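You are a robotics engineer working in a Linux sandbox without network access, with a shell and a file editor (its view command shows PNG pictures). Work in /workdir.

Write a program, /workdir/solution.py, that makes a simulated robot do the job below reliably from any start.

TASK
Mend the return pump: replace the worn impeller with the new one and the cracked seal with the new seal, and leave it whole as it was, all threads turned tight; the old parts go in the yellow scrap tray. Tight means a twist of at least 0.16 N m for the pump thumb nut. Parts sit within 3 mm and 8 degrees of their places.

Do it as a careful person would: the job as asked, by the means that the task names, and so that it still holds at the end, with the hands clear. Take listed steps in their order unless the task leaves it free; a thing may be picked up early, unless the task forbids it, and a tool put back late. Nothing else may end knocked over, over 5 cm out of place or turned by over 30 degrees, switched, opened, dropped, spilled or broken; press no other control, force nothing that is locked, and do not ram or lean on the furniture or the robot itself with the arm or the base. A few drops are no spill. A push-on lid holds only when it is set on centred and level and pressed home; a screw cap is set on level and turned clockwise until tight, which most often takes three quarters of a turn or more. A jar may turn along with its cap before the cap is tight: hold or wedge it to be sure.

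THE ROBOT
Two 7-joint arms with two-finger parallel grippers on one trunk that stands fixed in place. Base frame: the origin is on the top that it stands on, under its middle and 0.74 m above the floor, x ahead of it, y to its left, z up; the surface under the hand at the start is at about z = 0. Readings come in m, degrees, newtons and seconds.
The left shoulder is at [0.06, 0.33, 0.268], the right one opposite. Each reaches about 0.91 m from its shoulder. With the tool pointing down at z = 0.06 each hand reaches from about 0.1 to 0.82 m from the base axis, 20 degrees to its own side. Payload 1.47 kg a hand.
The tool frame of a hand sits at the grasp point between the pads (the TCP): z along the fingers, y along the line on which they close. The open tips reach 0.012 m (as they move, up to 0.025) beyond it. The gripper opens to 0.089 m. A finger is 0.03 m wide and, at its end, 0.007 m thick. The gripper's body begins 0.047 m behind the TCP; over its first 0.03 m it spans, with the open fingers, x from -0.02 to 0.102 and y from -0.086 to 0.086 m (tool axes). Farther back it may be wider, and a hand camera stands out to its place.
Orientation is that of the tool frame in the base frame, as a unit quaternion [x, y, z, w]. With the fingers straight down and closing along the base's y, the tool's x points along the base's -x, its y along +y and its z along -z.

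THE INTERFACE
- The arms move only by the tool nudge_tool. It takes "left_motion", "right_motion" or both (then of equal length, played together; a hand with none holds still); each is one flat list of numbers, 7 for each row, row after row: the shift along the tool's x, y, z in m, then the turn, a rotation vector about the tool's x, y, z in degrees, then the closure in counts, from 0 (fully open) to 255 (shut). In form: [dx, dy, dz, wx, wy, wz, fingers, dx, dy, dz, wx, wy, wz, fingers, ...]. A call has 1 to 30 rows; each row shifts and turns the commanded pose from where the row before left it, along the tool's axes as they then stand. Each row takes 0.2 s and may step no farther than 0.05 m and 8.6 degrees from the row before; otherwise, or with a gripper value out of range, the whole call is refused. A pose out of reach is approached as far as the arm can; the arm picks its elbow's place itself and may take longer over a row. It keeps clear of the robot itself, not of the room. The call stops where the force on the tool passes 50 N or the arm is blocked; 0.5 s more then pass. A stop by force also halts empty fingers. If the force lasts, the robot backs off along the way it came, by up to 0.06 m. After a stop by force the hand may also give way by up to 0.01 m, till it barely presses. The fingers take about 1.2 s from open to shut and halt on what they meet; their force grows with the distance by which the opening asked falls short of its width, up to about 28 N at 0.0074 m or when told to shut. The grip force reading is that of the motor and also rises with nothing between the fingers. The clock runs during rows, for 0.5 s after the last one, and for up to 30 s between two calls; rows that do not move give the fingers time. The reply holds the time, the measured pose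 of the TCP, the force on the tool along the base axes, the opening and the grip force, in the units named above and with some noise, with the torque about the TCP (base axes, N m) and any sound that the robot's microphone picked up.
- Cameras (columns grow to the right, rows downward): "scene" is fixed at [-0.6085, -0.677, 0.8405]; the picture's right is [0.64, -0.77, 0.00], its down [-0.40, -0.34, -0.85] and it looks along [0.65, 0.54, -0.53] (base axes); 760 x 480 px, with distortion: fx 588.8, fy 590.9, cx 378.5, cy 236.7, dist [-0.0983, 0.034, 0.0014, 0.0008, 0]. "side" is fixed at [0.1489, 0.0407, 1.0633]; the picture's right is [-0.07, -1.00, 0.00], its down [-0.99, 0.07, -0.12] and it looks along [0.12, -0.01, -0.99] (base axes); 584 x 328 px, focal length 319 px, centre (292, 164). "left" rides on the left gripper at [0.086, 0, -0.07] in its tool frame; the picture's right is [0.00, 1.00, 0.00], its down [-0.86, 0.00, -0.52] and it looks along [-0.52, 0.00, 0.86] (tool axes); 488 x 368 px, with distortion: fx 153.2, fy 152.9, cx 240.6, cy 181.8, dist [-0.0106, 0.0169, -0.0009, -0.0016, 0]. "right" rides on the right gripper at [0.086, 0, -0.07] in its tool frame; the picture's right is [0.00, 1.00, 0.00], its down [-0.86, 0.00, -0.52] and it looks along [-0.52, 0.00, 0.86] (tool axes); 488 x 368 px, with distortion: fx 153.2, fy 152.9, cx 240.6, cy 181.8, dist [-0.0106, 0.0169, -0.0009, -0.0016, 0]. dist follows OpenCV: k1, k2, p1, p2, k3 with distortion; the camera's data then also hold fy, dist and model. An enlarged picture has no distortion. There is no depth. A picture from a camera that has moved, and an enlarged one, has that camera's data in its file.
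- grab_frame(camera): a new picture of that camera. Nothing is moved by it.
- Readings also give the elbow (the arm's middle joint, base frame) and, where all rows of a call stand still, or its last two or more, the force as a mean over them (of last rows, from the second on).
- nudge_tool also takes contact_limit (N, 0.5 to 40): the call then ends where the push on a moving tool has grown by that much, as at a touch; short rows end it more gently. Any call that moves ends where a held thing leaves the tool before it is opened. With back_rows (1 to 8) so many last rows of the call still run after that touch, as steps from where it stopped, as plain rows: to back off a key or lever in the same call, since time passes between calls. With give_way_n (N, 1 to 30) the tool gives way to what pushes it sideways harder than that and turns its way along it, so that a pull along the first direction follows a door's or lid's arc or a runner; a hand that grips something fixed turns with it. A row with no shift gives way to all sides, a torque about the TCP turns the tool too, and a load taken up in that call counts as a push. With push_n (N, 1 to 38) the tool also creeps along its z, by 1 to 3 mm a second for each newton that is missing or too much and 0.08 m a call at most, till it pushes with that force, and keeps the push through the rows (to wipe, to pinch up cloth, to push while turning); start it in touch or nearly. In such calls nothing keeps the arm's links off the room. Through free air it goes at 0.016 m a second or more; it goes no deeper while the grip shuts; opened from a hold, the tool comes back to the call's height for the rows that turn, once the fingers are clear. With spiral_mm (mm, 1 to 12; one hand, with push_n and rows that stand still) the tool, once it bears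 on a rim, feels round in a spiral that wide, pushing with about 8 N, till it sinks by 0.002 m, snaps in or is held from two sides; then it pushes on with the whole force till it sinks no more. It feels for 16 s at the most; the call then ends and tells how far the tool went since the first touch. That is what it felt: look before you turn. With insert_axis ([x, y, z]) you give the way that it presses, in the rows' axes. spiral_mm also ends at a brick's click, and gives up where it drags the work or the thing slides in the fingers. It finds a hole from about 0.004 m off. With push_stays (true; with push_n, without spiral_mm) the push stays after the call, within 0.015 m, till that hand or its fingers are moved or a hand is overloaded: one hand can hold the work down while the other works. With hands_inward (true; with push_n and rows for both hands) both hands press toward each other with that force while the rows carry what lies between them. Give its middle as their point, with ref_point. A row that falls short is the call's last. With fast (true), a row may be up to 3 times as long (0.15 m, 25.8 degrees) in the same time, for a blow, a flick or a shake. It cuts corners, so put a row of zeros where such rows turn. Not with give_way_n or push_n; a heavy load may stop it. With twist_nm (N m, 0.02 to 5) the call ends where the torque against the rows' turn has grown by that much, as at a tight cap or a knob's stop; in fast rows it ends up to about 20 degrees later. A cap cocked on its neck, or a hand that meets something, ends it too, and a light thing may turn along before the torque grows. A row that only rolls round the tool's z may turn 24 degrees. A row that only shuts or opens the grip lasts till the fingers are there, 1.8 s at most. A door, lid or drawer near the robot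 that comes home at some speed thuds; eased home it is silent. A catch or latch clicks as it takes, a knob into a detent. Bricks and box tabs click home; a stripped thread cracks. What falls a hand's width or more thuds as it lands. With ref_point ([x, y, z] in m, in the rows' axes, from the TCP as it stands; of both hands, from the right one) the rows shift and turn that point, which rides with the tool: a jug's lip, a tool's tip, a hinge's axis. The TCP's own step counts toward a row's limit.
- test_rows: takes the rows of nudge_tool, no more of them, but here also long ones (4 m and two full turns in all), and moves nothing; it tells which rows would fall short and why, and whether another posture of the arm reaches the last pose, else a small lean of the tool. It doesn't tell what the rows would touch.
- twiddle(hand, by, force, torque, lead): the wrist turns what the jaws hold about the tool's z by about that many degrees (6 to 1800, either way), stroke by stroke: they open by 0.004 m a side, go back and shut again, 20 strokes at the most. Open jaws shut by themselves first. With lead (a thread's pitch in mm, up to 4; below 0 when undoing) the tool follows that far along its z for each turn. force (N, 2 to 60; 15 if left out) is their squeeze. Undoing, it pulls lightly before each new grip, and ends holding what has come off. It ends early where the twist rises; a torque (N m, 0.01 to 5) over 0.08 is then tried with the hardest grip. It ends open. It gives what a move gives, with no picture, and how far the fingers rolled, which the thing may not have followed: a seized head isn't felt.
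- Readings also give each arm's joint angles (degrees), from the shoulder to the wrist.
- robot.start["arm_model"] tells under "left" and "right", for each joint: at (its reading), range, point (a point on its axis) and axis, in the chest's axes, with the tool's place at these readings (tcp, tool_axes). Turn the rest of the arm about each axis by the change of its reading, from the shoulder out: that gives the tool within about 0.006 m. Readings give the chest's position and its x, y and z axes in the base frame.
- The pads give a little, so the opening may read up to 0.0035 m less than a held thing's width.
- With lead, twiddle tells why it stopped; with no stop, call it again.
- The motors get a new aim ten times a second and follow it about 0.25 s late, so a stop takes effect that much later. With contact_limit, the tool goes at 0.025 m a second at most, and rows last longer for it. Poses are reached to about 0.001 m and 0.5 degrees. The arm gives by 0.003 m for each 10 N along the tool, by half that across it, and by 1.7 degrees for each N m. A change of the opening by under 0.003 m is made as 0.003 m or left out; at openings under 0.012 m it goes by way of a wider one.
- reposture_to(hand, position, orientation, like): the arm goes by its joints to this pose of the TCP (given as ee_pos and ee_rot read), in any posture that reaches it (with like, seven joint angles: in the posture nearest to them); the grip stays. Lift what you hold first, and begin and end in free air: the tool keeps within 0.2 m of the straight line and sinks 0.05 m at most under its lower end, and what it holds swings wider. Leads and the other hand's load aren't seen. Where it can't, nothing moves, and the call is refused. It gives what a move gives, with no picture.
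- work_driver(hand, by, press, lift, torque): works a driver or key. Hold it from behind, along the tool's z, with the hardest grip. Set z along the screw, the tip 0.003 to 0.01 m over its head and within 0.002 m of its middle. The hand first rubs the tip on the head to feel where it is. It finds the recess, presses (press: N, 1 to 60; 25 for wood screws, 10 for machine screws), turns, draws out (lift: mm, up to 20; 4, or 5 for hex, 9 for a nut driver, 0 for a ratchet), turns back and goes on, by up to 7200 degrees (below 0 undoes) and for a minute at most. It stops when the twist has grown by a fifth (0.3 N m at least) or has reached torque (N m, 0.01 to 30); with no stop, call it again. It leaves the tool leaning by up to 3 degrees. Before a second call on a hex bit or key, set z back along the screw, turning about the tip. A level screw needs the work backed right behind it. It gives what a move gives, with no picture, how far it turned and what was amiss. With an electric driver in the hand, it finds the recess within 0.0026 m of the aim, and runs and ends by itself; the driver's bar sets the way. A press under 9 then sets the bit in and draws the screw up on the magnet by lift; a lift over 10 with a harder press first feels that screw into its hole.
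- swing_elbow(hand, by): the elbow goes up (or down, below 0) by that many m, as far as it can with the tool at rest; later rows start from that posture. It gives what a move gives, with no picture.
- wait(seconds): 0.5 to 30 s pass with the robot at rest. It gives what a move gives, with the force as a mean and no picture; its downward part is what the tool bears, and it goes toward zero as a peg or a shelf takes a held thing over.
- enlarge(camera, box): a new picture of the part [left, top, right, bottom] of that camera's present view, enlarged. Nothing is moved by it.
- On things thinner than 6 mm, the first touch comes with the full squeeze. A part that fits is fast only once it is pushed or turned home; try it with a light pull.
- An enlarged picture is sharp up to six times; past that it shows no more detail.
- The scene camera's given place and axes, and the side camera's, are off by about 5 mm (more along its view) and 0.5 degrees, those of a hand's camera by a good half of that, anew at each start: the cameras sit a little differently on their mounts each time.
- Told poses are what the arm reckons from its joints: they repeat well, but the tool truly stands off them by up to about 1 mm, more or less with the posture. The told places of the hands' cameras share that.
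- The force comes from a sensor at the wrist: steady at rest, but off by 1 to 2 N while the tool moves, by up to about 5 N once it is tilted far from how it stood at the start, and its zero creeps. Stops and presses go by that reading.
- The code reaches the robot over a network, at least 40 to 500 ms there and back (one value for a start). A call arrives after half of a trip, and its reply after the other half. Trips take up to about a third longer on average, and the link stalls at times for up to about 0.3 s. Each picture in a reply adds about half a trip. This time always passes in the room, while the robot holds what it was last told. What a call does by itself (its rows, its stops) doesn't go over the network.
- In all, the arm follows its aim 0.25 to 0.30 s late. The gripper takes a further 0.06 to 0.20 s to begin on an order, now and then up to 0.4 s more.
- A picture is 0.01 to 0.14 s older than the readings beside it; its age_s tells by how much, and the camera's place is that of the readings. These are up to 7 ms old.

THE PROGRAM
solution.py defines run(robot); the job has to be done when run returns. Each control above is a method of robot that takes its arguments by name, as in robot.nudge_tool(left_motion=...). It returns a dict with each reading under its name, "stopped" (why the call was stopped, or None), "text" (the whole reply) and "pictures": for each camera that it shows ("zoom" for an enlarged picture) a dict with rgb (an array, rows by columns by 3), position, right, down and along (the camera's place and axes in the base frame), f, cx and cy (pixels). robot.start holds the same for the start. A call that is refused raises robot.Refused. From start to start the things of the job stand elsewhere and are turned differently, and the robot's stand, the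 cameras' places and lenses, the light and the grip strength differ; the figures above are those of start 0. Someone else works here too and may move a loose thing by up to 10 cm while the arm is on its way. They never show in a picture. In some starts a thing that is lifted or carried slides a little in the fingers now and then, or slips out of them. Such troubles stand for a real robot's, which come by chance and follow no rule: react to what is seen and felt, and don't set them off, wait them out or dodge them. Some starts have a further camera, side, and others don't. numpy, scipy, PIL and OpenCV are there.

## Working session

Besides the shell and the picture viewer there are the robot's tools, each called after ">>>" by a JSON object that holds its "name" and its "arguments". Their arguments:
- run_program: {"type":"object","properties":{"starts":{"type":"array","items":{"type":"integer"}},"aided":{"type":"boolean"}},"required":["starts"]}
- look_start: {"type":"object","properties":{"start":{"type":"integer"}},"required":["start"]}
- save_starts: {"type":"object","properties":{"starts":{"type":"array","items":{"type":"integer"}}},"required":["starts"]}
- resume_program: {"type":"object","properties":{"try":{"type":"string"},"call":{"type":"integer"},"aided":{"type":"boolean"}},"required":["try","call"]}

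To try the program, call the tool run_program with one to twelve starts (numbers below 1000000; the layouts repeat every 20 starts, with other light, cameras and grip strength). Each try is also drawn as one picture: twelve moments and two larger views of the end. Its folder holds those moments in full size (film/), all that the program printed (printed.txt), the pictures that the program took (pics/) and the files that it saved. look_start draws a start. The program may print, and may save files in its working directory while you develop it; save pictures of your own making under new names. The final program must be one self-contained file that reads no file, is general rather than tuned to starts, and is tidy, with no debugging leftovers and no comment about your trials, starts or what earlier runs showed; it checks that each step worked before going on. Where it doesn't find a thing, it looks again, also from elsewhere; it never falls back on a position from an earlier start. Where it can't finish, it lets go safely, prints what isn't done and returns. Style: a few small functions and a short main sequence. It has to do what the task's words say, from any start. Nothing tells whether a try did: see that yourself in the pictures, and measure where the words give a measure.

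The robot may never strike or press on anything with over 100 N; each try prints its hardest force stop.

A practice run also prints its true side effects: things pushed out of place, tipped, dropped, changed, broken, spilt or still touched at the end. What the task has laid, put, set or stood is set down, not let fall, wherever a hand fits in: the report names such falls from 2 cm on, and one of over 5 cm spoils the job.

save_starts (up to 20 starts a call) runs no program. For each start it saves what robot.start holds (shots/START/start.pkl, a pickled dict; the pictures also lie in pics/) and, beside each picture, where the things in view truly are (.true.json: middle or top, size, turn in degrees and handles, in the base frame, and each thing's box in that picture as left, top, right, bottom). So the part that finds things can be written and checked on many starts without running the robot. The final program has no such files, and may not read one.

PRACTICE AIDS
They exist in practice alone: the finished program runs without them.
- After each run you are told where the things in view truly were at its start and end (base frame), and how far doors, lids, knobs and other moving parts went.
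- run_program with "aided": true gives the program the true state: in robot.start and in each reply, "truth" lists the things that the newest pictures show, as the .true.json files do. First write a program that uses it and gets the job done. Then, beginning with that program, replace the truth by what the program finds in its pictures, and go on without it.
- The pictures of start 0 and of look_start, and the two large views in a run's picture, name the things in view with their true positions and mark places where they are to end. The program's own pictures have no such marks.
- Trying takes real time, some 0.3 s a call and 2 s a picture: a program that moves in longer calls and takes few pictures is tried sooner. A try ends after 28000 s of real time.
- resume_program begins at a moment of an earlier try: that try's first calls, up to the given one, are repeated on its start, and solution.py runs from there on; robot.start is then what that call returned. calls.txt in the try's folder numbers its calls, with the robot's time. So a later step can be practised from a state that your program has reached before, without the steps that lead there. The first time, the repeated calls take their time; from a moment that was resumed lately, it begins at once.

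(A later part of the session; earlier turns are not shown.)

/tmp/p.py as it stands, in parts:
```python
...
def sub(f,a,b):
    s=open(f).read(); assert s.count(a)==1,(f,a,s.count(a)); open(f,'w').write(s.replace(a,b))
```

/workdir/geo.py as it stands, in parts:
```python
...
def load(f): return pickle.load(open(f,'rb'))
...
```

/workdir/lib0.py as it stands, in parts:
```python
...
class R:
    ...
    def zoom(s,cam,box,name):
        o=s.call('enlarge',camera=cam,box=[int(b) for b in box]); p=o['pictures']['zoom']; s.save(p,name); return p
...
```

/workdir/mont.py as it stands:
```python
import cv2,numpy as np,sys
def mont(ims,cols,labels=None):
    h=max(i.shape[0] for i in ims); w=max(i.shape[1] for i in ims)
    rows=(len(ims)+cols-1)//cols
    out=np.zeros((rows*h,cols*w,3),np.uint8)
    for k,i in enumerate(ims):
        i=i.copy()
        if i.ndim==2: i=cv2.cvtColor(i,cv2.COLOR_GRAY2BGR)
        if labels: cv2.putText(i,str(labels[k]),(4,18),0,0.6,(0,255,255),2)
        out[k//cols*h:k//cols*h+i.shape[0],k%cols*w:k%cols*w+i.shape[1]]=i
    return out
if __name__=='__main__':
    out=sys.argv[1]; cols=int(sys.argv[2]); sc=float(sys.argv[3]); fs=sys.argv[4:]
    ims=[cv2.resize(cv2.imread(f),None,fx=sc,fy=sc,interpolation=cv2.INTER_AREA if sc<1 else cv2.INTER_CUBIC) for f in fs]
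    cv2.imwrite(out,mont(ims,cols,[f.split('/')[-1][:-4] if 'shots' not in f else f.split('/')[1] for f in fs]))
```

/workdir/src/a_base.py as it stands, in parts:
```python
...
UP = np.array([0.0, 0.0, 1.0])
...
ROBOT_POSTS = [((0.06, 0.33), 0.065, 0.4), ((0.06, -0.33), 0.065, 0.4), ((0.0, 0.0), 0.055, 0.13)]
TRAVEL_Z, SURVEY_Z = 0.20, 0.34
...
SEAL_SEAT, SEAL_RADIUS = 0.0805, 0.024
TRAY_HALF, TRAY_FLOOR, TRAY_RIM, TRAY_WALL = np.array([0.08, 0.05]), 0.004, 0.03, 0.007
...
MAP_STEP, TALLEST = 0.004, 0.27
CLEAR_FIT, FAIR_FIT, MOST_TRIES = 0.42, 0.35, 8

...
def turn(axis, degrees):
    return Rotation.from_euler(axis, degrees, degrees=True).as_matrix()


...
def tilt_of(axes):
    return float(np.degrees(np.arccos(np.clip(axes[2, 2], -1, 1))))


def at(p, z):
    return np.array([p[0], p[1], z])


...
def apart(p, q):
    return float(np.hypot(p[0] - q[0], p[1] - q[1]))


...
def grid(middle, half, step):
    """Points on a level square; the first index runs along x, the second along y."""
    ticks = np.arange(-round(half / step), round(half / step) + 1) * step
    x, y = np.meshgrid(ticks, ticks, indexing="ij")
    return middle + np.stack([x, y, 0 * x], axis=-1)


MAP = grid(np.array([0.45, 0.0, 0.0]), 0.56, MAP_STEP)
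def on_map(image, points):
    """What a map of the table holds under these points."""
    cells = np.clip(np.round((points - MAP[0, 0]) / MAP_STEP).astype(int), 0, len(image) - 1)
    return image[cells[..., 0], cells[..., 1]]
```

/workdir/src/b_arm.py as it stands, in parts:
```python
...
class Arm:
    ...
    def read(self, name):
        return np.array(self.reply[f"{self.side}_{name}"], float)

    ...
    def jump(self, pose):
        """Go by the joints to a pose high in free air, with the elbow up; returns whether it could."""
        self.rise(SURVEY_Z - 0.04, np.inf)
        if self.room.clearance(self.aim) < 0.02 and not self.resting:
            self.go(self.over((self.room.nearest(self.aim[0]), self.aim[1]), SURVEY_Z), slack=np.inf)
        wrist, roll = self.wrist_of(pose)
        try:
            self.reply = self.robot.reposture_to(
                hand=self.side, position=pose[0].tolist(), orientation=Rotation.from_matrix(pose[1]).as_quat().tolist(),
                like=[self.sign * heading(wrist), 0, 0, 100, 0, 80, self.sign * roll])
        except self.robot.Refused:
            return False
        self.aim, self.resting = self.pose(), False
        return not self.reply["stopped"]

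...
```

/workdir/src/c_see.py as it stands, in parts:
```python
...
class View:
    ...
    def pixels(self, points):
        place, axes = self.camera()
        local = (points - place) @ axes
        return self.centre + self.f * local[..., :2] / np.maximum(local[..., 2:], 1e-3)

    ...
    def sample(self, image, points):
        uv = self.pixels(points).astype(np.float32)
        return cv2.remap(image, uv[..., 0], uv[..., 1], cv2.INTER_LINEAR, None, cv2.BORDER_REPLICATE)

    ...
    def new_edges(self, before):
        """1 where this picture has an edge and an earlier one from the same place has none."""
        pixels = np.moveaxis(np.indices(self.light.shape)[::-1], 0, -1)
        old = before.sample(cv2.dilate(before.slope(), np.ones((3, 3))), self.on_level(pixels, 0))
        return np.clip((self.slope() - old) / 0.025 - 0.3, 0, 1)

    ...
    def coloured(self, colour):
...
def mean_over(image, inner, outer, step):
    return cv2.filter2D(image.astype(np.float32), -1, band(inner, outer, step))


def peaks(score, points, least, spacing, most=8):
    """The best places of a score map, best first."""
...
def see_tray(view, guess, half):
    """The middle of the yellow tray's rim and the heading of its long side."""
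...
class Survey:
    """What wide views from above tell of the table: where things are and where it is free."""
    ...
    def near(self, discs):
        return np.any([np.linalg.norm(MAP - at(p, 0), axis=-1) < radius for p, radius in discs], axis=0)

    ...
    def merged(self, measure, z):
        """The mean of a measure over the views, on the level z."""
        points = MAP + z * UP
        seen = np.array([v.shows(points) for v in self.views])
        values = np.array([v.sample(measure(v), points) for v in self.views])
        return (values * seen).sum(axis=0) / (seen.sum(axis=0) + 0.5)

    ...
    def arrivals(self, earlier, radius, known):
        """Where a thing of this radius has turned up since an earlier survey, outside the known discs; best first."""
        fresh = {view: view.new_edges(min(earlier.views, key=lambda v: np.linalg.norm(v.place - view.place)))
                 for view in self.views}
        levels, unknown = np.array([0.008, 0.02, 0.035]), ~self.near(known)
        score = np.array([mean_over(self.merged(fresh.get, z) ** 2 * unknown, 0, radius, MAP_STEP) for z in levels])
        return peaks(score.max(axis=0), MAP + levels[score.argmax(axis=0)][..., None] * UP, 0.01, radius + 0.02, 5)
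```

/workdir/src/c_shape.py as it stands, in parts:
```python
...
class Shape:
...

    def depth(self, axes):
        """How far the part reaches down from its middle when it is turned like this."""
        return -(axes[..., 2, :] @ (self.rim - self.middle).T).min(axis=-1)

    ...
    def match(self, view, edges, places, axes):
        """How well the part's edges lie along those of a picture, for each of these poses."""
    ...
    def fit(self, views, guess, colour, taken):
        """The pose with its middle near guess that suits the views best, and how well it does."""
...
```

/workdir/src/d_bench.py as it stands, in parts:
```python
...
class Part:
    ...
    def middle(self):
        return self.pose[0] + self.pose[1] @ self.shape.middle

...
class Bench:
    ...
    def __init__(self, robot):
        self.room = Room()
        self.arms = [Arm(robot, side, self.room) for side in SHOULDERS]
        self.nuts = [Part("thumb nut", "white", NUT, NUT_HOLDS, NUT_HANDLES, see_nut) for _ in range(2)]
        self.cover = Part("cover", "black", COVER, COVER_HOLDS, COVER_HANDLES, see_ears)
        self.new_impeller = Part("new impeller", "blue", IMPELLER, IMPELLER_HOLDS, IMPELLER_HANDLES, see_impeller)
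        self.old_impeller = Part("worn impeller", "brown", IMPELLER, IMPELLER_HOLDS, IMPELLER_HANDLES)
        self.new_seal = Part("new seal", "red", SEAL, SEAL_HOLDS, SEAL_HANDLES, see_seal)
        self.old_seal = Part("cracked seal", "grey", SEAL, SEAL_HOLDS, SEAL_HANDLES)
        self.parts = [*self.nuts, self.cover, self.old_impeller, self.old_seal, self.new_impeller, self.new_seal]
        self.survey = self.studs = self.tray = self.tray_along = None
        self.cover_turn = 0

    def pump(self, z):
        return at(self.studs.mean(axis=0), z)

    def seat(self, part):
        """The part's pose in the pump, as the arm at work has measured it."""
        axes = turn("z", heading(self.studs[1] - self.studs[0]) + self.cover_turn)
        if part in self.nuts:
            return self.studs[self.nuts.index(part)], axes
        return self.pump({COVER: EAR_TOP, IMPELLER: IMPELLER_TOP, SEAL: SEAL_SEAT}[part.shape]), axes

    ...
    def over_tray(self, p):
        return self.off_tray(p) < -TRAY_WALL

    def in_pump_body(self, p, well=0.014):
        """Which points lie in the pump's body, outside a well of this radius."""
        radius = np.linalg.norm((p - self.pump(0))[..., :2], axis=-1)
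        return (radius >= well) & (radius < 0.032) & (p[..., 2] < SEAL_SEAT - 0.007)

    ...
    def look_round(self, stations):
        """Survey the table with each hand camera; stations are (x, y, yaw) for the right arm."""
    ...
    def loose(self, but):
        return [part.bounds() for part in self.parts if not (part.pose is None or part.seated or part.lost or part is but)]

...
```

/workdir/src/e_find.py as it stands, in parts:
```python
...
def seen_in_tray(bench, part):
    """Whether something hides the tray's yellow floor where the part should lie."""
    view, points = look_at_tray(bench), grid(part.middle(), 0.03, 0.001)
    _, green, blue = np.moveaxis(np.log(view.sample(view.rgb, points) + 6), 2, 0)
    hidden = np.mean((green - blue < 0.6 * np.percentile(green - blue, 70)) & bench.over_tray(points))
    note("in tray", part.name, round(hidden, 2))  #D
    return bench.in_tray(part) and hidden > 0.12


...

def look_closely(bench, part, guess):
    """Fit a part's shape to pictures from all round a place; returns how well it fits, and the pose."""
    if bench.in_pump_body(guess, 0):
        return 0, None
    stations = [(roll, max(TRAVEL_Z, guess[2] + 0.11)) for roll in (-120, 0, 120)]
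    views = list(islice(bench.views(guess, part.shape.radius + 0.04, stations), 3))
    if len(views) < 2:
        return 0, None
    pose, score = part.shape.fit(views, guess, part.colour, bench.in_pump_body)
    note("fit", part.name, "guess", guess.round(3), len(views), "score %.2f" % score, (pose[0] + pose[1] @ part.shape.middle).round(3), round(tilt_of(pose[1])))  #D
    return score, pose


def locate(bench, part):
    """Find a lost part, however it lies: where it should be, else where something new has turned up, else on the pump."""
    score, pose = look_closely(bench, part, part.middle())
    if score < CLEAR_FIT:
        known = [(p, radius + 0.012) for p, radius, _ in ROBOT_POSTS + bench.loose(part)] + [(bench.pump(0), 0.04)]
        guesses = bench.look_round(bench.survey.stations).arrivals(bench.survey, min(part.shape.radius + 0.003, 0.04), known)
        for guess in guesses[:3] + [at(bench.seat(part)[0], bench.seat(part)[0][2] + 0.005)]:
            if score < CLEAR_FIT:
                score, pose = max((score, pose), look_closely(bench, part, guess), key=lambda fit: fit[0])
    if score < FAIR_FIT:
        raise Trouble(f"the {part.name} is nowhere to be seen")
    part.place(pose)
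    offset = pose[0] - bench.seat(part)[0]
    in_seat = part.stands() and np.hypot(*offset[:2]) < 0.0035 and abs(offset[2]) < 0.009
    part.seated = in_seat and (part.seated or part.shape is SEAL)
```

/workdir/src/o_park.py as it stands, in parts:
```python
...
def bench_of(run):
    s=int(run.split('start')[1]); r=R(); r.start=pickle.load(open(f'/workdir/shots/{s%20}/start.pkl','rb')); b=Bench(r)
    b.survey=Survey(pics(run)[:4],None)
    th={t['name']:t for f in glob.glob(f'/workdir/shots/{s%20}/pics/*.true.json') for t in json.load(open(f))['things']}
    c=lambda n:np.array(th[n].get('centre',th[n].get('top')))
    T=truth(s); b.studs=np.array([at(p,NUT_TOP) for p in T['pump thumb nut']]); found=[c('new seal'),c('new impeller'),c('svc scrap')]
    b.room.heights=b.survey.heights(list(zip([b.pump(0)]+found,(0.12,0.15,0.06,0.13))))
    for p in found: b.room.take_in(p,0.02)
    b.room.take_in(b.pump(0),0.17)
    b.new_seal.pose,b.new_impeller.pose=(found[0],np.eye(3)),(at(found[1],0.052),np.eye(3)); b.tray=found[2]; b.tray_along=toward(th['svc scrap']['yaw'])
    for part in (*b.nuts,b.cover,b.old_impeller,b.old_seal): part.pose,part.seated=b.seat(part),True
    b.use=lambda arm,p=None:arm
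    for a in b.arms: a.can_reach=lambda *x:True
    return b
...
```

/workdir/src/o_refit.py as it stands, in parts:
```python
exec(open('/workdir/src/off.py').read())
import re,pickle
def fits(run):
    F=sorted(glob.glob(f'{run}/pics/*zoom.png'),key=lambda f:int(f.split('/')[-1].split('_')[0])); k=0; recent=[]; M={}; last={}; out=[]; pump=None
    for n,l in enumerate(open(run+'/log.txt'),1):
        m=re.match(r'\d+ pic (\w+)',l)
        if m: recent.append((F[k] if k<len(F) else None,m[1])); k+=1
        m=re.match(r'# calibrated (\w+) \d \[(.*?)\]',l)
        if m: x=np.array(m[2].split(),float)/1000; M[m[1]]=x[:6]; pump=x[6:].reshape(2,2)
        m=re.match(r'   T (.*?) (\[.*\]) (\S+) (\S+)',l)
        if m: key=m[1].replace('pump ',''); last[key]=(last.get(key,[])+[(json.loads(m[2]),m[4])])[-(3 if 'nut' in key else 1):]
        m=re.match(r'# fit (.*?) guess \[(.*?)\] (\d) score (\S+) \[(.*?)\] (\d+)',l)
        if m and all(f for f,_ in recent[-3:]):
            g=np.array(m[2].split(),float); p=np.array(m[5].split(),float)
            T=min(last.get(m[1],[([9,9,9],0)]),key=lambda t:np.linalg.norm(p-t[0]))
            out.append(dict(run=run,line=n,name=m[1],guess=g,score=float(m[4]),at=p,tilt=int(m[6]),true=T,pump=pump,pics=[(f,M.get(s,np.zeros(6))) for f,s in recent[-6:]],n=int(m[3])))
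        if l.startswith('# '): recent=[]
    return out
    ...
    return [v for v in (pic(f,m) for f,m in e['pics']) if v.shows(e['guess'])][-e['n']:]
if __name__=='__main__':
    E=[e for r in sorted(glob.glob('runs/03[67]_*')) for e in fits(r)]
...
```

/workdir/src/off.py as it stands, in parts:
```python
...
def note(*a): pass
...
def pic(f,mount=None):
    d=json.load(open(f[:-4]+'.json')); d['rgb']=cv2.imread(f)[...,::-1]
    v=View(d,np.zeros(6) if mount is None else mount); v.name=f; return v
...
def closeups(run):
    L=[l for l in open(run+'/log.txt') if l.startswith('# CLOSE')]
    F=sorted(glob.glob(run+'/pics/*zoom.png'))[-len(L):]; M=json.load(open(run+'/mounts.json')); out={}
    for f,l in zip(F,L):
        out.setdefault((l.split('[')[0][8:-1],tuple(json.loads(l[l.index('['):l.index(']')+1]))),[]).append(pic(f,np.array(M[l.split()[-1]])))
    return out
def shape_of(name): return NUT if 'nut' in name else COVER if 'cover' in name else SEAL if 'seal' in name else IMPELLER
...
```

```bash
cd /workdir; cat > src/o_arr.py <<'EOF'
exec(open('/workdir/src/off.py').read())
import re,pickle
COL={'thumb nut':'white','cover':'black','new impeller':'blue','worn impeller':'brown','new seal':'red','cracked seal':'grey'}
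def cases(run):
    F=sorted(glob.glob(f'{run}/pics/*zoom.png'),key=lambda f:int(f.split('/')[-1].split('_')[0])); k=0; last={}; out=[]; name=None; group=[]; pump=None
    P=[np.array(json.load(open(f[:-4]+'.json'))['position']) for f in F]
    for n,l in enumerate(open(run+'/log.txt'),1):
        m=re.match(r'# calibrated (\w+) \d \[(.*?)\]',l)
        if m: pump=np.array(m[2].split(),float)[6:].reshape(2,2).mean(0)/1000
        m=re.match(r'   T (.*?) (\[.*\]) (\S+) (\S+)',l)
        if m: key=m[1].replace('pump ',''); last[key]=(last.get(key,[])+[json.loads(m[2])])[-(2 if 'nut' in key else 1):]
        m=re.match(r'# fit (.*?) guess \[(.*?)\]',l)
        if m:
            if len(group)==4: out.append(dict(run=run,line=n,name=m[1],first=F[:4],second=group,last=dict(last),pump=pump))
            group=[]
        if re.match(r'\d+ pic',l):
            if 4<k<len(F) and len(group)<4 and np.linalg.norm(P[k]-P[len(group)])<0.01: group=group+[F[k]]
            k+=1
    return out
if __name__=='__main__':
    E=[]; seen=set()
    for r in sorted(glob.glob('runs/03[267]_*')):
        for e in cases(r):
            key=(r,e['name'],str(np.round(e['last'].get(e['name'],[0]),2)))
            if key not in seen: seen.add(key); E.append(e)
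    pickle.dump(E,open('/tmp/arr.pkl','wb')); print(len(E))
    for e in E: print(e['run'][5:],e['line'],e['name'],e['last'].get(e['name']))
EOF
python3 src/o_arr.py; cat /tmp/refit.out
```

```text
62
032_start13 618 new impeller [[0.658, 0.304, 0.026]]
032_start15 285 thumb nut [[0.366, 0.2, 0.012], [0.346, 0.112, 0.009]]
032_start15 356 thumb nut [[0.346, 0.112, 0.009], [0.247, -0.089, 0.012]]
032_start3 743 thumb nut [[0.414, 0.234, 0.011], [0.415, 0.235, 0.011]]
036_start11 370 worn impeller [[0.216, 0.292, 0.03]]
036_start11 680 thumb nut [[0.3, 0.076, 0.009], [0.325, 0.169, 0.009]]
036_start14 598 new seal [[0.409, -0.195, 0.003]]
036_start14 749 cover [[0.443, -0.347, 0.025]]
036_start16 374 worn impeller [[0.265, 0.297, 0.03]]
036_start17 288 thumb nut [[0.253, 0.083, 0.009], [0.311, 0.063, 0.009]]
036_start17 581 cover [[0.623, -0.189, 0.019]]
036_start17 652 cover [[0.642, -0.192, 0.019]]
036_start18 570 thumb nut [[0.323, 0.098, 0.009], [0.299, 0.125, 0.009]]
036_start19 360 worn impeller [[0.27, 0.307, 0.03]]
036_start2 708 thumb nut [[0.202, -0.14, 0.009], [0.2, -0.141, 0.009]]
036_start3 369 worn impeller [[0.406, 0.368, 0.03]]
036_start3 751 cover [[0.338, -0.335, 0.025]]
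036_start6 369 worn impeller [[0.267, 0.236, 0.03]]
037_start100 328 cover [[0.379, -0.044, 0.025]]
037_start100 466 worn impeller [[0.163, 0.225, 0.03]]
037_start100 658 new impeller [[0.274, -0.084, 0.016]]
037_start100 730 new impeller [[0.306, -0.153, 0.026]]
037_start101 373 worn impeller [[0.248, 0.193, 0.026]]
037_start101 642 cover [[0.352, 0.211, 0.019]]
037_start101 759 cover [[0.405, 0.207, 0.025]]
037_start101 982 thumb nut [[0.465, 0.268, 0.013], [0.467, 0.271, 0.012]]
037_start101 1049 thumb nut [[0.21, 0.118, 0.118], [0.653, 0.142, 0.012]]
037_start102 384 worn impeller [[0.179, 0.264, 0.028]]
037_start102 652 new impeller [[0.129, -0.221, 0.026]]
037_start102 1025 new impeller [[0.306, 0.069, 0.026]]
037_start102 1136 new impeller [[0.305, 0.07, 0.026]]
037_start102 1427 thumb nut [[0.11, 0.018, 0.118], [0.105, -0.256, 0.011]]
037_start103 330 cover [[0.349, 0.006, 0.025]]
037_start104 200 thumb nut [[0.16, 0.118, 0.118], [0.22, 0.169, 0.012]]
037_start104 472 worn impeller [[0.207, 0.358, 0.03]]
037_start105 377 worn impeller [[0.175, 0.124, 0.092]]
037_start106 203 thumb nut [[0.21, -0.032, 0.118], [0.489, -0.366, 0.009]]
037_start106 332 thumb nut [[0.25, 0.005, 0.178], [0.291, 0.077, 0.012]]
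037_start106 546 worn impeller [[0.268, 0.186, 0.02]]
037_start106 821 cover [[0.467, -0.131, 0.021]]
037_start108 321 cover [[0.332, -0.124, 0.034]]
037_start108 432 cover [[0.33, -0.121, 0.035]]
037_start109 328 cover [[0.327, 0.082, 0.025]]
037_start109 408 cover [[0.271, 0.13, 0.034]]
037_start109 640 new seal [[0.251, -0.177, 0.027]]
037_start109 824 new impeller [[0.135, -0.045, 0.016]]
037_start109 901 new impeller [[0.229, -0.04, 0.026]]
037_start113 608 new impeller [[0.538, -0.04, 0.026]]
037_start113 736 cover [[0.544, 0.306, 0.034]]
037_start113 796 cover [[0.515, 0.341, 0.034]]
037_start113 855 cover [[0.555, 0.313, -0.721]]
037_start116 210 thumb nut [[0.211, 0.347, 0.011], [0.21, 0.022, 0.118]]
037_start116 330 thumb nut [[0.422, -0.165, 0.009], [0.419, -0.198, 0.009]]
037_start116 485 cover [[0.365, 0.155, 0.019]]
037_start116 624 worn impeller [[0.267, 0.306, 0.03]]
037_start116 806 new seal [[0.275, -0.096, 0.019]]
037_start116 1045 new seal [[0.417, -0.053, 0.003]]
037_start117 383 worn impeller [[0.23, 0.303, 0.02]]
037_start117 598 new seal [[0.705, -0.341, 0.003]]
037_start117 712 new impeller [[0.404, -0.322, 0.016]]
037_start117 836 new impeller [[0.3, -0.138, 0.016]]
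037_start117 1075 cover [[0.206, 0.197, 0.041]]
```

```bash
cd /workdir; cat > /tmp/arr_eval.py <<'EOF'
exec(open('/workdir/src/o_arr.py').read().split("if __name__")[0])
E=pickle.load(open('/tmp/arr.pkl','rb'))
def arr(B,A,S,colour,known,mode):
    radius=min(S.radius+0.003,0.04); fresh={}
    for view in B.views:
        e=view.new_edges(min(A.views,key=lambda v:np.linalg.norm(v.place-view.place)))
        if mode==1: e=e*(0.3+0.7*cv2.dilate(view.coloured(colour),np.ones((5,5))))
        if mode==2: e=e*(0.5+0.5*cv2.dilate(view.coloured(colour),np.ones((3,3))))
        if mode==3: e=e*(0.3+0.7*cv2.dilate(view.coloured(colour),np.ones((3,3))))
        fresh[view]=e
    levels,unknown=np.array([0.008,0.02,0.035]),~B.near(known)
    score=np.array([mean_over(B.merged(fresh.get,z)**2*unknown,0,radius,MAP_STEP) for z in levels])
    P=peaks(score.max(axis=0),MAP+levels[score.argmax(axis=0)][...,None]*UP,0.002,radius+0.02,10)
    return P,[on_map(score.max(axis=0),p) for p in P]
R={m:[] for m in range(4)}
for e in E:
    A=Survey([pic(f) for f in e['first']],None); B=Survey([pic(f) for f in e['second']],None); S=shape_of(e['name']); T=e['last'][e['name']]
    known=[(p,q+.012) for p,q,_ in ROBOT_POSTS]+[(e['pump'],0.04)]
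    for k,v in e['last'].items():
        if k!=e['name'] and k in COL: known+=[(p,shape_of(k).radius+0.012) for p in v]
    row=[]
    for m in R:
        P,sc=arr(B,A,S,COL[e['name']],known,m); hit=[(i,round(min(apart(p,t) for t in T)*1000),round(float(s),3)) for i,(p,s) in enumerate(zip(P,sc)) if min(apart(p,t) for t in T)<0.04]
        row.append(hit[0] if hit else None); R[m].append(hit[0][0] if hit else 99)
    if any(r is None or r[0]>0 or r[1]>22 or r[2]<0.012 for r in row): print(e['run'][5:],e['line'],e['name'],row)
for m in R: print(m,np.bincount(np.minimum(R[m],10)))
EOF
sleep 420; cat /tmp/refit.out
```

```text
036_start11 409 worn impeller False 0.34 -> True 0.3 [0.215 0.292 0.029] 3 ([0.216, 0.292, 0.03], '0')
036_start17 612 cover False 0.31 -> True 0.35 [ 0.644 -0.193  0.019] 136 ([0.642, -0.192, 0.019], '136')
037_start102 348 worn impeller False 0.36 -> True 0.32 [0.178 0.264 0.028] 40 ([0.179, 0.264, 0.028], '44')
037_start102 708 new impeller False 0.73 -> False 0.44 [0.301 0.052 0.025] 179 ([0.305, 0.064, 0.031], '158')
037_start105 427 worn impeller False 0.44 -> True 0.36 [0.175 0.124 0.092] 72 ([0.175, 0.124, 0.092], '73')
037_start106 546 worn impeller True 0.51 -> True 0.36 [0.268 0.188 0.02 ] 73 ([0.268, 0.186, 0.02], '76')
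037_start108 649 cover False 0.3 -> True 0.34 [ 0.331 -0.122  0.037] 119 ([0.332, -0.124, 0.035], '121')
037_start116 210 thumb nut True 0.54 -> True 0.28 [0.211 0.347 0.012] 49 ([0.211, 0.347, 0.011], '49')
037_start117 349 worn impeller False 0.27 -> True 0.32 [0.231 0.303 0.02 ] 75 ([0.23, 0.303, 0.02], '76')
037_start117 383 worn impeller True 0.54 -> True 0.32 [0.232 0.303 0.022] 73 ([0.23, 0.303, 0.02], '76')
('cover', np.False_) 15 [0.11, 0.17, 0.18, 0.19, 0.19, 0.19, 0.19, 0.2, 0.2, 0.2, 0.21, 0.21, 0.23, 0.24, 0.24]
('cover', True) 43 [0.34, 0.35, 0.37, 0.37, 0.38, 0.39, 0.39, 0.39, 0.39, 0.4, 0.4, 0.4, 0.4, 0.4, 0.4, 0.41, 0.43, 0.43, 0.43, 0.43, 0.44, 0.46, 0.46, 0.46, 0.46, 0.48, 0.48, 0.49, 0.49, 0.49, 0.5, 0.5, 0.51, 0.52, 0.53, 0.53, 0.54, 0.54, 0.57, 0.57, 0.57, 0.57, 0.59]
('cracked seal', np.False_) 1 [0.23]
('cracked seal', True) 4 [0.7, 0.87, 0.89, 0.9]
('new impeller', np.False_) 6 [0.0, -0.0, -0.0, 0.0, 0.02, 0.44]
('new impeller', True) 33 [0.36, 0.36, 0.37, 0.37, 0.38, 0.39, 0.39, 0.39, 0.41, 0.41, 0.42, 0.45, 0.53, 0.53, 0.53, 0.53, 0.53, 0.53, 0.54, 0.54, 0.54, 0.54, 0.55, 0.55, 0.56, 0.56, 0.56, 0.57, 0.57, 0.58, 0.58, 0.58, 0.59]
('new seal', np.False_) 4 [-0.0, 0.0, 0.03, 0.06]
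('new seal', True) 9 [0.83, 0.83, 0.84, 0.93, 0.94, 0.95, 0.95, 0.96, 0.96]
('thumb nut', np.False_) 9 [0.05, 0.07, 0.07, 0.08, 0.11, 0.12, 0.14, 0.15, 0.24]
('thumb nut', True) 17 [0.28, 0.39, 0.4, 0.43, 0.51, 0.64, 0.67, 0.67, 0.68, 0.69, 0.69, 0.7, 0.71, 0.71, 0.72, 0.73, 0.73]
('worn impeller', np.False_) 13 [0.02, 0.02, 0.02, 0.02, 0.05, 0.08, 0.09, 0.11, 0.12, 0.13, 0.15, 0.2, 0.21]
('worn impeller', True) 37 [0.3, 0.32, 0.32, 0.32, 0.36, 0.36, 0.36, 0.37, 0.37, 0.39, 0.4, 0.42, 0.42, 0.44, 0.45, 0.46, 0.46, 0.47, 0.48, 0.48, 0.49, 0.49, 0.49, 0.49, 0.49, 0.49, 0.5, 0.5, 0.5, 0.5, 0.5, 0.5, 0.5, 0.51, 0.51, 0.51, 0.52]
9.05164158905988
```

```bash
cd /workdir; time python3 /tmp/arr_eval.py
```

```text
032_start13 618 new impeller [(1, 4, 0.414), (1, 4, 0.393), (1, 4, 0.353), (1, 4, 0.337)]
032_start3 743 thumb nut [None, None, None, None]
036_start11 680 thumb nut [(1, 3, 0.654), (1, 4, 0.429), (1, 4, 0.427), (1, 8, 0.358)]
037_start101 642 cover [(0, 32, 0.558), (0, 32, 0.558), (0, 32, 0.558), (0, 32, 0.558)]
037_start101 1049 thumb nut [None, None, None, None]
037_start102 1427 thumb nut [(0, 5, 0.435), (0, 1, 0.187), (0, 1, 0.19), (2, 1, 0.126)]
037_start103 330 cover [(0, 26, 0.554), (0, 26, 0.552), (0, 26, 0.551), (0, 26, 0.55)]
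037_start105 377 worn impeller [None, (4, 35, 0.017), None, (4, 35, 0.013)]
037_start106 332 thumb nut [(1, 3, 0.647), (2, 3, 0.398), (1, 4, 0.356), (1, 3, 0.286)]
037_start106 821 cover [(0, 29, 0.526), (0, 29, 0.518), (0, 25, 0.511), (0, 25, 0.507)]
037_start109 328 cover [(0, 23, 0.518), (0, 23, 0.515), (0, 23, 0.51), (0, 20, 0.508)]
037_start113 796 cover [(0, 23, 0.656), (0, 22, 0.635), (0, 22, 0.614), (0, 22, 0.601)]
037_start113 855 cover [None, None, None, None]
037_start116 624 worn impeller [(0, 13, 0.337), (0, 23, 0.193), (0, 23, 0.185), (0, 23, 0.182)]
037_start117 1075 cover [(6, 12, 0.357), (6, 12, 0.357), (6, 8, 0.355), (5, 8, 0.355)]
0 [54  3  0  0  0  0  1  0  0  0  4]
1 [54  2  1  0  1  0  1  0  0  0  3]
2 [54  3  0  0  0  0  1  0  0  0  4]
3 [53  3  1  0  1  1  0  0  0  0  3]
real	1m7.880s
user	1m7.859s
sys	0m0.546s
```

```bash
cd /workdir; cat > /tmp/arr_show.py <<'EOF'
exec(open('/workdir/src/o_arr.py').read().split("if __name__")[0])
E=pickle.load(open('/tmp/arr.pkl','rb')); ims=[]
for e in E:
    if f"{e['run'][5:]}:{e['line']}" in sys.argv[1:]:
        for f in e['second']:
            v=pic(f); im=cv2.imread(f); u=v.pixels(np.array(e['last'][e['name']][-1])); cv2.circle(im,(int(u[0]),int(u[1])),12,(0,255,0),1); ims.append(cv2.resize(im,(366,276),interpolation=cv2.INTER_AREA))
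cv2.imwrite('/workdir/v/a.png',mont(ims,4))
EOF
python3 /tmp/arr_show.py 032_start3:743 037_start101:1049
```

```text
(no output)
```

View /workdir/v/a.png

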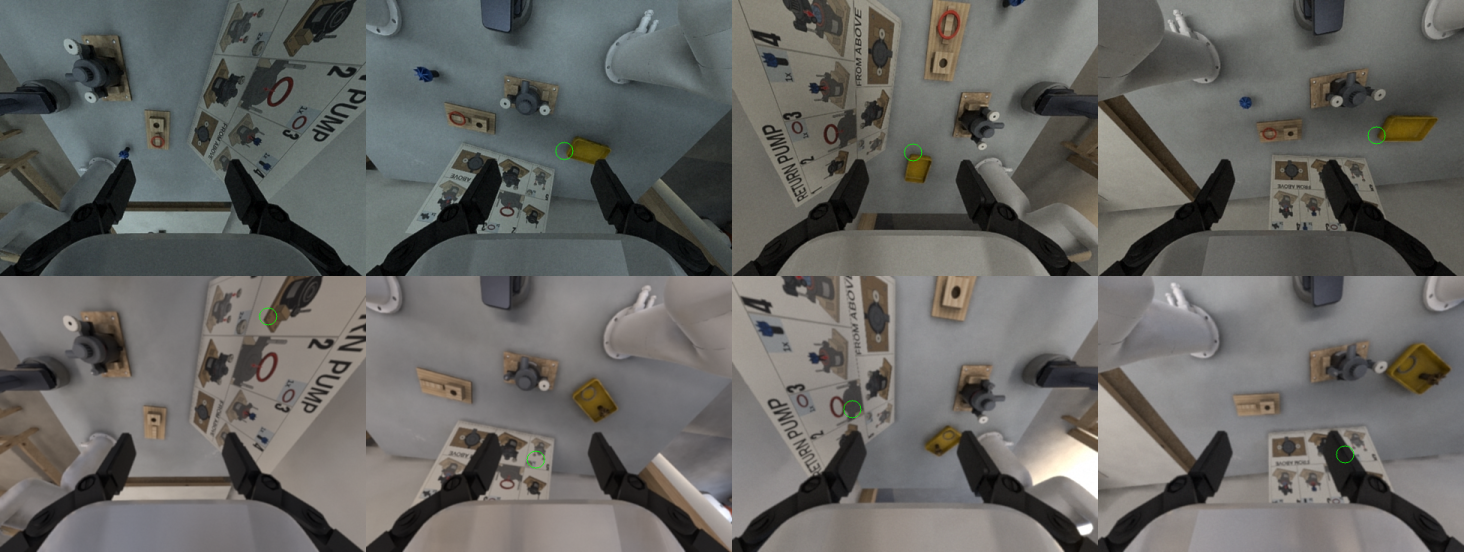

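```bash
cd /workdir; cat > /tmp/e7.py <<'EOF'
exec(open('/tmp/p.py').read())
A,B,C,D,E,F='src/a_base.py','src/b_arm.py','src/c_shape.py','src/d_bench.py','src/e_find.py','src/f_steps.py'
sub(A,'CLEAR_FIT, FAIR_FIT, MOST_TRIES = 0.42, 0.35, 8','CLEAR_FIT, FAIR_FIT, WEAK_FIT, MOST_TRIES = 0.33, 0.27, 0.15, 12')
sub('src/c_see.py','UP, 0.01, radius + 0.02, 5)','UP, 0.02, radius + 0.02, 7)')
s=open(E).read(); i=s.index('def look_closely'); j=s.index('    if score < FAIR_FIT')
s=s[:i]+'''def look_closely(bench, part, guess, again=True):
    """Fit a part's shape to pictures from all round a place; returns how well it fits, and the pose."""
    guess = at(guess, SEAL_SEAT + 0.005) if bench.in_pump_body(guess, 0) else guess
    stations = [(roll, max(TRAVEL_Z, guess[2] + 0.11)) for roll in (-120, 0, 120)]
    views = list(islice(bench.views(guess, part.shape.radius + 0.04, stations), 3))
    if len(views) < 2:
        return 0, None
    pose, score = part.shape.fit(views, guess, part.colour, bench.in_pump_body)
    middle = part.shape.middle_of(pose)
    note("fit", part.name, "guess", guess.round(3), len(views), "score %.2f" % score, middle.round(3), round(tilt_of(pose[1])))  #D
    if again and score > WEAK_FIT and apart(middle, guess) > 0.018:
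        return max((score, pose), look_closely(bench, part, middle, False), key=lambda fit: fit[0])
    return score, pose


def locate(bench, part):
    """Find a lost part, however it lies: where it should be, else where something new has turned up or on the pump."""
    score, pose = look_closely(bench, part, part.middle())
    if score < CLEAR_FIT:
        known = [(p, radius + 0.012) for p, radius, _ in ROBOT_POSTS + bench.loose(part)] + [(bench.pump(0), 0.04)]
        guesses = bench.look_round(bench.survey.stations).arrivals(bench.survey, min(part.shape.radius + 0.003, 0.04), known)
        for guess in guesses[:2] + [part.shape.middle_of(bench.seat(part))] + guesses[2:]:
            if score < CLEAR_FIT:
                score, pose = max((score, pose), look_closely(bench, part, guess), key=lambda fit: fit[0])
'''+s[j:]
open(E,'w').write(s)
sub(C,'''    def depth(self, axes):''','''    def middle_of(self, pose):
        return pose[0] + pose[1] @ self.middle

    def depth(self, axes):''')
sub(D,'return self.pose[0] + self.pose[1] @ self.shape.middle','return self.shape.middle_of(self.pose)')
EOF
python3 /tmp/e7.py
cat > /tmp/tray_eval.py <<'EOF'
exec(open('/workdir/src/off.py').read())
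import re
COL={'worn impeller':'brown','cracked seal':'grey'}; R={}
for run in sorted(glob.glob('runs/03[67]_*')):
    F=sorted(glob.glob(f'{run}/pics/*zoom.png'),key=lambda f:int(f.split('/')[-1].split('_')[0])); k=0; last={}; rec=[]
    for l in open(run+'/log.txt'):
        k+=bool(re.match(r'\d+ pic',l))
        m=re.match(r'   T (.*?) (\[.*\]) (\S+) (\S+)',l)
        if m: last[m[1]]=np.array(json.loads(m[2]))
        m=re.match(r'# in tray (.*) (\S+)',l)
        if m and k<=len(F): rec.append((m[1],float(m[2]),F[k-1],last[m[1]]))
    for name,old,f,p in rec:
        v=pic(f); t=see_tray(v,last['svc scrap'],0.12)
        if t is None: continue
        over=lambda q:(abs((q-t[0])@turn('z',t[1]))[...,:2]-TRAY_HALF).max(-1)<-TRAY_WALL
        if not over(last[name]): continue
        P=grid(last[name],0.03,0.001); s=np.mean(v.sample(v.coloured(COL[name]),P)*over(P))
        R.setdefault((name,bool(apart(p,last[name])<0.01)),[]).append(s)
for k in sorted(R): print(k,np.sort(R[k]).astype(float).round(2).tolist())
EOF
python3 /tmp/tray_eval.py
```

```text
Traceback (most recent call last):
  File "/tmp/tray_eval.py", line 11, in <module>
    if m and k<=len(F): rec.append((m[1],float(m[2]),F[k-1],last[m[1]]))
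                                                            ~~~~^^^^^^
KeyError: 'worn impeller'
```

```bash
cd /workdir; sed -i 's/F\[k-1\],last\[m\[1\]\]))/F[k-1],last.get(m[1],np.zeros(3))))/' /tmp/tray_eval.py; python3 /tmp/tray_eval.py; ls runs/032_start3/pics | tail -5; ls runs/032_start3/pics | wc -l; grep -c " pic " runs/032_start3/log.txt
```

```text
('cracked seal', False) [0.0, 0.0, 0.0, 0.0, 0.0, 0.0, 0.0, 0.0, 0.0, 0.0, 0.0, 0.0, 0.0, 0.0, 0.0, 0.0, 0.0, 0.0, 0.0, 0.03, 0.03, 0.06, 0.06]
('cracked seal', True) [0.11, 0.12, 0.14, 0.15, 0.18, 0.18, 0.2, 0.2, 0.2, 0.2, 0.21, 0.21, 0.21, 0.22, 0.23, 0.23, 0.23, 0.24, 0.24, 0.37]
('worn impeller', False) [0.0, 0.03, 0.06, 0.07, 0.09, 0.1, 0.11, 0.12, 0.13, 0.14, 0.14, 0.15, 0.16, 0.21, 0.22, 0.26, 0.26, 0.33, 0.34, 0.34, 0.39, 0.4]
('worn impeller', True) [0.3, 0.35, 0.47, 0.48, 0.49, 0.5, 0.51, 0.52, 0.54, 0.54, 0.55, 0.56, 0.56, 0.57, 0.6, 0.62, 0.64, 0.66, 0.66, 0.68, 0.7]
683_zoom.png
686_zoom.json
686_zoom.png
689_zoom.json
689_zoom.png
164
78
```

```bash
cd /workdir; python3 - <<'EOF'
s=open('/tmp/tray_eval.py').read()
s=s.replace("s=np.mean(v.sample(v.coloured(COL[name]),P)*over(P))","_,g,b=np.moveaxis(np.log(v.sample(v.rgb,P)+6),2,0); s=np.mean(v.sample(v.coloured(COL[name]),P)*over(P)*(g-b<0.7*np.percentile(g-b,75)))")
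exec(s)
EOF
```

```text
('cracked seal', False) [0.0, 0.0, 0.0, 0.0, 0.0, 0.0, 0.0, 0.0, 0.0, 0.0, 0.0, 0.0, 0.0, 0.0, 0.0, 0.0, 0.0, 0.0, 0.0, 0.02, 0.02, 0.06, 0.06]
('cracked seal', True) [0.11, 0.12, 0.14, 0.15, 0.18, 0.18, 0.2, 0.2, 0.2, 0.2, 0.21, 0.21, 0.21, 0.22, 0.22, 0.23, 0.23, 0.24, 0.24, 0.34]
('worn impeller', False) [0.0, 0.0, 0.0, 0.0, 0.0, 0.0, 0.0, 0.0, 0.0, 0.0, 0.0, 0.0, 0.0, 0.0, 0.0, 0.0, 0.0, 0.0, 0.01, 0.01, 0.04, 0.04]
('worn impeller', True) [0.11, 0.17, 0.22, 0.22, 0.23, 0.23, 0.23, 0.23, 0.25, 0.25, 0.26, 0.26, 0.27, 0.28, 0.29, 0.3, 0.31, 0.34, 0.35, 0.35, 0.36]
```

```bash
cd /workdir; cat > /tmp/e8.py <<'EOF'
exec(open('/tmp/p.py').read())
A,B,C,D,E,F='src/a_base.py','src/b_arm.py','src/c_shape.py','src/d_bench.py','src/e_find.py','src/f_steps.py'
sub(E,'''"""Whether something hides the tray's yellow floor where the part should lie."""''','''"""Whether the part's colour hides the tray's yellow floor where the part should lie."""''')
sub(E,'''    hidden = np.mean((green - blue < 0.6 * np.percentile(green - blue, 70)) & bench.over_tray(points))
''','''    hidden = (green - blue < 0.7 * np.percentile(green - blue, 75)) & bench.over_tray(points)
    share = np.mean(hidden * view.sample(view.coloured(part.colour), points))
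''')
sub(E,'round(hidden, 2))','round(share, 2))')
sub(E,'and hidden > 0.12','and share > 0.085')
EOF
python3 /tmp/e8.py; ./build.sh src/t_drop.py; python3 src/o_park.py runs/037_start10[0-6] 2>&1 | tail; cat src/o_right.py
```

```text
1607 solution.py
037_start100 [('l', 0.15, 0.1, 0.0), ('r', 0.15, 0.1, 0.0), ('l', 0.16, 0.0, 0.0)]
037_start101 [('r', 0.15, 0.1, 0.0), ('r', 0.13, 0.1, 0.0), ('r', 0.16, 0.0, 0.0)]
037_start102 [('l', 0.14, 0.1, 0.0), ('l', 0.16, 0.1, 0.0), ('l', 0.16, 0.0, 0.0)]
037_start103 [('r', 0.15, 0.1, 0.0), ('r', 0.15, 0.1, 0.0), ('r', 0.16, 0.0, 0.0)]
037_start104 [('r', 0.14, 0.1, 0.0), ('r', 0.16, 0.1, 0.0), ('r', 0.17, 0.0, 0.0)]
037_start105 [('r', 0.14, 0.1, 0.0), ('r', 0.17, 0.1, 0.0), ('r', 0.17, 0.0, 0.0)]
037_start106 [('l', 0.13, 0.1, 0.0), ('l', 0.15, 0.1, 0.0), ('l', 0.16, 0.0, 0.0)]
src=open('/workdir/src/o_park.py').read().split("if __name__")[0]; exec(src)
import time
b=bench_of(sys.argv[1]); spot=b.free_spots(b.cover,1)[0]
for p in b.nuts+[b.cover]: p.pose,p.seated=None,False
cases={b.cover:[turn('x',180),turn('x',135),turn('x',-119),turn('y',150),turn('x',-90)@turn('z',24),turn('x',-110)@turn('z',24),turn('x',90)@turn('z',45)],
 b.nuts[0]:[turn('x',180),turn('x',90),turn('x',60)], b.new_impeller:[turn('x',180),turn('x',90),turn('x',77)], b.new_seal:[np.eye(3),turn('x',10)]}
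for part,ax in cases.items():
  keep=part.pose
  for a in ax:
    for h in (0,100,220):
        t=time.time(); part.pose=part.shape.lying(spot,turn('z',h)@a); H=list(part.any_holds()); spots=b.free_spots(part)
        try:
            arm,hold,src,tgt=b.plan(part,H,[part.pose],lambda hold:b.parking(part,part.rightings(hold),spots))
            o=b.obstacles(part)
            print(part.name,round(tilt_of(a)),h,'holds',len(H),arm.side,'w',hold.width,[(round(tilt_of(-placed(e,hold)[1])),round(np.degrees(np.arcsin(placed(e,hold)[1][2,1]))),round(b.crowding(placed(e,hold),hold,o),1),round(arm.strain(placed(e,hold)),1)) for e in (src,tgt)],'->',round(tilt_of(tgt[1])),'t',round(time.time()-t))
        except Trouble as e: print(part.name,round(tilt_of(a)),h,len(H),e)
  part.pose=keep
```

```bash
cd /workdir; sed -i 's/for a in b.arms: a.can_reach=lambda \*x:True/for a in b.arms: a.can_reach=lambda *x:True/' src/o_park.py; sed -i 's/part.pose=part.shape.lying/part.tried=[]; part.pose=part.shape.lying/; s/b.new_impeller:\[turn(.x.,180),turn(.x.,90),turn(.x.,77)\]/b.new_impeller:[turn("x",180),turn("x",77),turn("x",73)]/' src/o_right.py; time python3 src/o_right.py runs/037_start102
```

```text
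cover 180 0 holds 80 left w 0.018 [(30, 0, 0.0, 0.3), (60, 0, 0.0, 0.0)] -> 90 t 8
cover 180 100 holds 80 right w 0.018 [(30, 0, 0.0, 0.0), (60, 0, 0.0, 0.2)] -> 90 t 7
cover 180 220 holds 80 left w 0.018 [(45, 0, 1.0, 0.7), (60, 0, 0.0, 0.0)] -> 75 t 8
cover 135 0 holds 1 right w 0.03 [(45, 0, 0.2, 1.0), (45, 0, 0.0, 0.0)] -> 45 t 0
cover 135 100 holds 1 left w 0.03 [(45, 0, 64.5, 0.9), (45, 0, 0.0, 0.0)] -> 45 t 0
cover 135 220 holds 1 right w 0.03 [(45, 0, 0.1, 0.8), (45, 0, 0.0, 0.0)] -> 45 t 0
cover 119 0 holds 3 right w 0.03 [(30, 0, 0.2, 0.0), (60, 0, 0.0, 0.6)] -> 29 t 0
cover 119 100 holds 3 right w 0.03 [(30, 0, 0.2, 0.2), (45, 0, 0.0, 0.0)] -> 44 t 0
cover 119 220 holds 3 right w 0.03 [(30, 0, 7.4, 0.3), (45, 0, 0.0, 0.0)] -> 44 t 0
cover 150 0 holds 74 right w 0.018 [(15, 0, 0.0, 0.8), (60, 0, 0.0, 0.1)] -> 75 t 7
cover 150 100 holds 74 left w 0.018 [(47, 14, 0.0, 0.4), (60, 0, 0.0, 0.0)] -> 48 t 6
cover 150 220 holds 74 right w 0.018 [(47, 14, 0.0, 0.3), (60, 0, 0.0, 0.2)] -> 48 t 7
cover 90 0 holds 31 right w 0.03 [(30, 0, 0.0, 0.0), (60, 0, 0.0, 0.1)] -> 0 t 2
cover 90 100 holds 31 right w 0.03 [(45, 0, 2.0, 0.4), (45, 0, 0.1, 0.0)] -> 0 t 3
cover 90 220 holds 31 right w 0.03 [(41, 30, 0.2, 0.9), (45, 0, 0.0, 0.0)] -> 15 t 3
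cover 110 0 holds 28 right w 0.03 [(30, 0, 0.1, 0.0), (60, 0, 0.0, 0.6)] -> 20 t 2
cover 110 100 holds 28 left w 0.018 [(51, -28, 0.0, 0.4), (45, 0, 0.0, 0.0)] -> 23 t 2
cover 110 220 holds 28 right w 0.03 [(40, 28, 0.2, 1.0), (45, 0, 0.0, 0.0)] -> 38 t 3
cover 90 0 holds 53 left w 0.03 [(30, 0, 0.0, 0.0), (60, 0, 0.0, 0.4)] -> 0 t 5
cover 90 100 holds 53 right w 0.018 [(41, -30, 0.0, 0.8), (45, 0, 0.5, 0.0)] -> 15 t 4
cover 90 220 holds 53 right w 0.03 [(45, 0, 0.0, 0.8), (45, 0, 0.1, 0.0)] -> 0 t 4
thumb nut 180 0 holds 216 right w 0.024 [(30, 0, 0.2, 0.0), (45, 0, 0.1, 0.4)] -> 105 t 20
thumb nut 180 100 holds 216 right w 0.024 [(30, 0, 0.2, 0.0), (45, 0, 0.1, 0.4)] -> 105 t 18
thumb nut 180 220 holds 216 right w 0.024 [(30, 0, 0.2, 0.0), (45, 0, 0.1, 0.4)] -> 105 t 17
thumb nut 90 0 holds 48 left w 0.024 [(30, 0, 3.9, 0.0), (60, 0, 0.2, 0.7)] -> 0 t 3
thumb nut 90 100 holds 48 left w 0.024 [(15, 0, 0.2, 0.7), (30, 0, 0.1, 0.0)] -> 45 t 5
thumb nut 90 220 holds 48 right w 0.024 [(30, 0, 0.5, 0.0), (60, 0, 0.8, 0.8)] -> 0 t 4
thumb nut 60 0 holds 82 right w 0.024 [(30, 0, 0.2, 0.4), (30, 0, 0.1, 0.0)] -> 0 t 7
thumb nut 60 100 holds 82 right w 0.024 [(29, -26, 0.2, 0.6), (30, 0, 0.1, 0.0)] -> 11 t 7
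thumb nut 60 220 holds 82 right w 0.024 [(30, 0, 0.5, 0.0), (30, 0, 0.1, 0.1)] -> 0 t 6
new impeller 180 0 holds 216 right w 0.037 [(30, 0, 0.2, 0.0), (45, 0, 0.1, 0.6)] -> 105 t 15
new impeller 180 100 holds 216 left w 0.037 [(45, 0, 0.2, 0.4), (30, 0, 0.1, 0.0)] -> 105 t 15
new impeller 180 220 holds 216 left w 0.037 [(45, 0, 0.2, 0.4), (30, 0, 0.1, 0.0)] -> 105 t 15
new impeller 77 0 holds 100 right w 0.037 [(30, 0, 0.0, 0.4), (45, 0, 0.1, 0.0)] -> 2 t 7
new impeller 77 100 holds 100 left w 0.037 [(15, 0, 0.1, 0.7), (45, 0, 0.0, 0.0)] -> 17 t 6
new impeller 77 220 holds 100 right w 0.037 [(45, 0, 0.0, 0.8), (32, 0, 0.0, 0.0)] -> 0 t 6
new impeller 73 0 holds 104 right w 0.037 [(30, 0, 0.0, 0.4), (43, 0, 0.0, 0.0)] -> 0 t 7
new impeller 73 100 holds 104 right w 0.037 [(32, -29, 2.4, 0.7), (56, 0, 1.7, 0.0)] -> 0 t 7
new impeller 73 220 holds 104 right w 0.037 [(30, 0, 0.1, 0.0), (43, 0, 0.0, 0.4)] -> 0 t 6
new seal 0 0 holds 24 right w 0.008 [(0, 0, 0.2, 0.0), (0, 0, 0.2, 0.0)] -> 0 t 2
new seal 0 100 holds 24 right w 0.008 [(0, 0, 0.2, 0.0), (0, 0, 0.2, 0.0)] -> 0 t 2
new seal 0 220 holds 24 right w 0.008 [(0, 0, 0.2, 0.0), (0, 0, 0.2, 0.0)] -> 0 t 2
new seal 10 0 holds 22 right w 0.008 [(0, 0, 0.0, 0.0), (10, 0, 0.3, 0.0)] -> 0 t 2
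new seal 10 100 holds 22 right w 0.008 [(0, 0, 0.0, 0.0), (10, 10, 0.4, 0.0)] -> 0 t 2
new seal 10 220 holds 22 left w 0.008 [(0, 0, 0.1, 0.0), (10, 5, 0.4, 0.0)] -> 0 t 2
real	4m19.320s
user	4m15.814s
sys	0m0.316s
```

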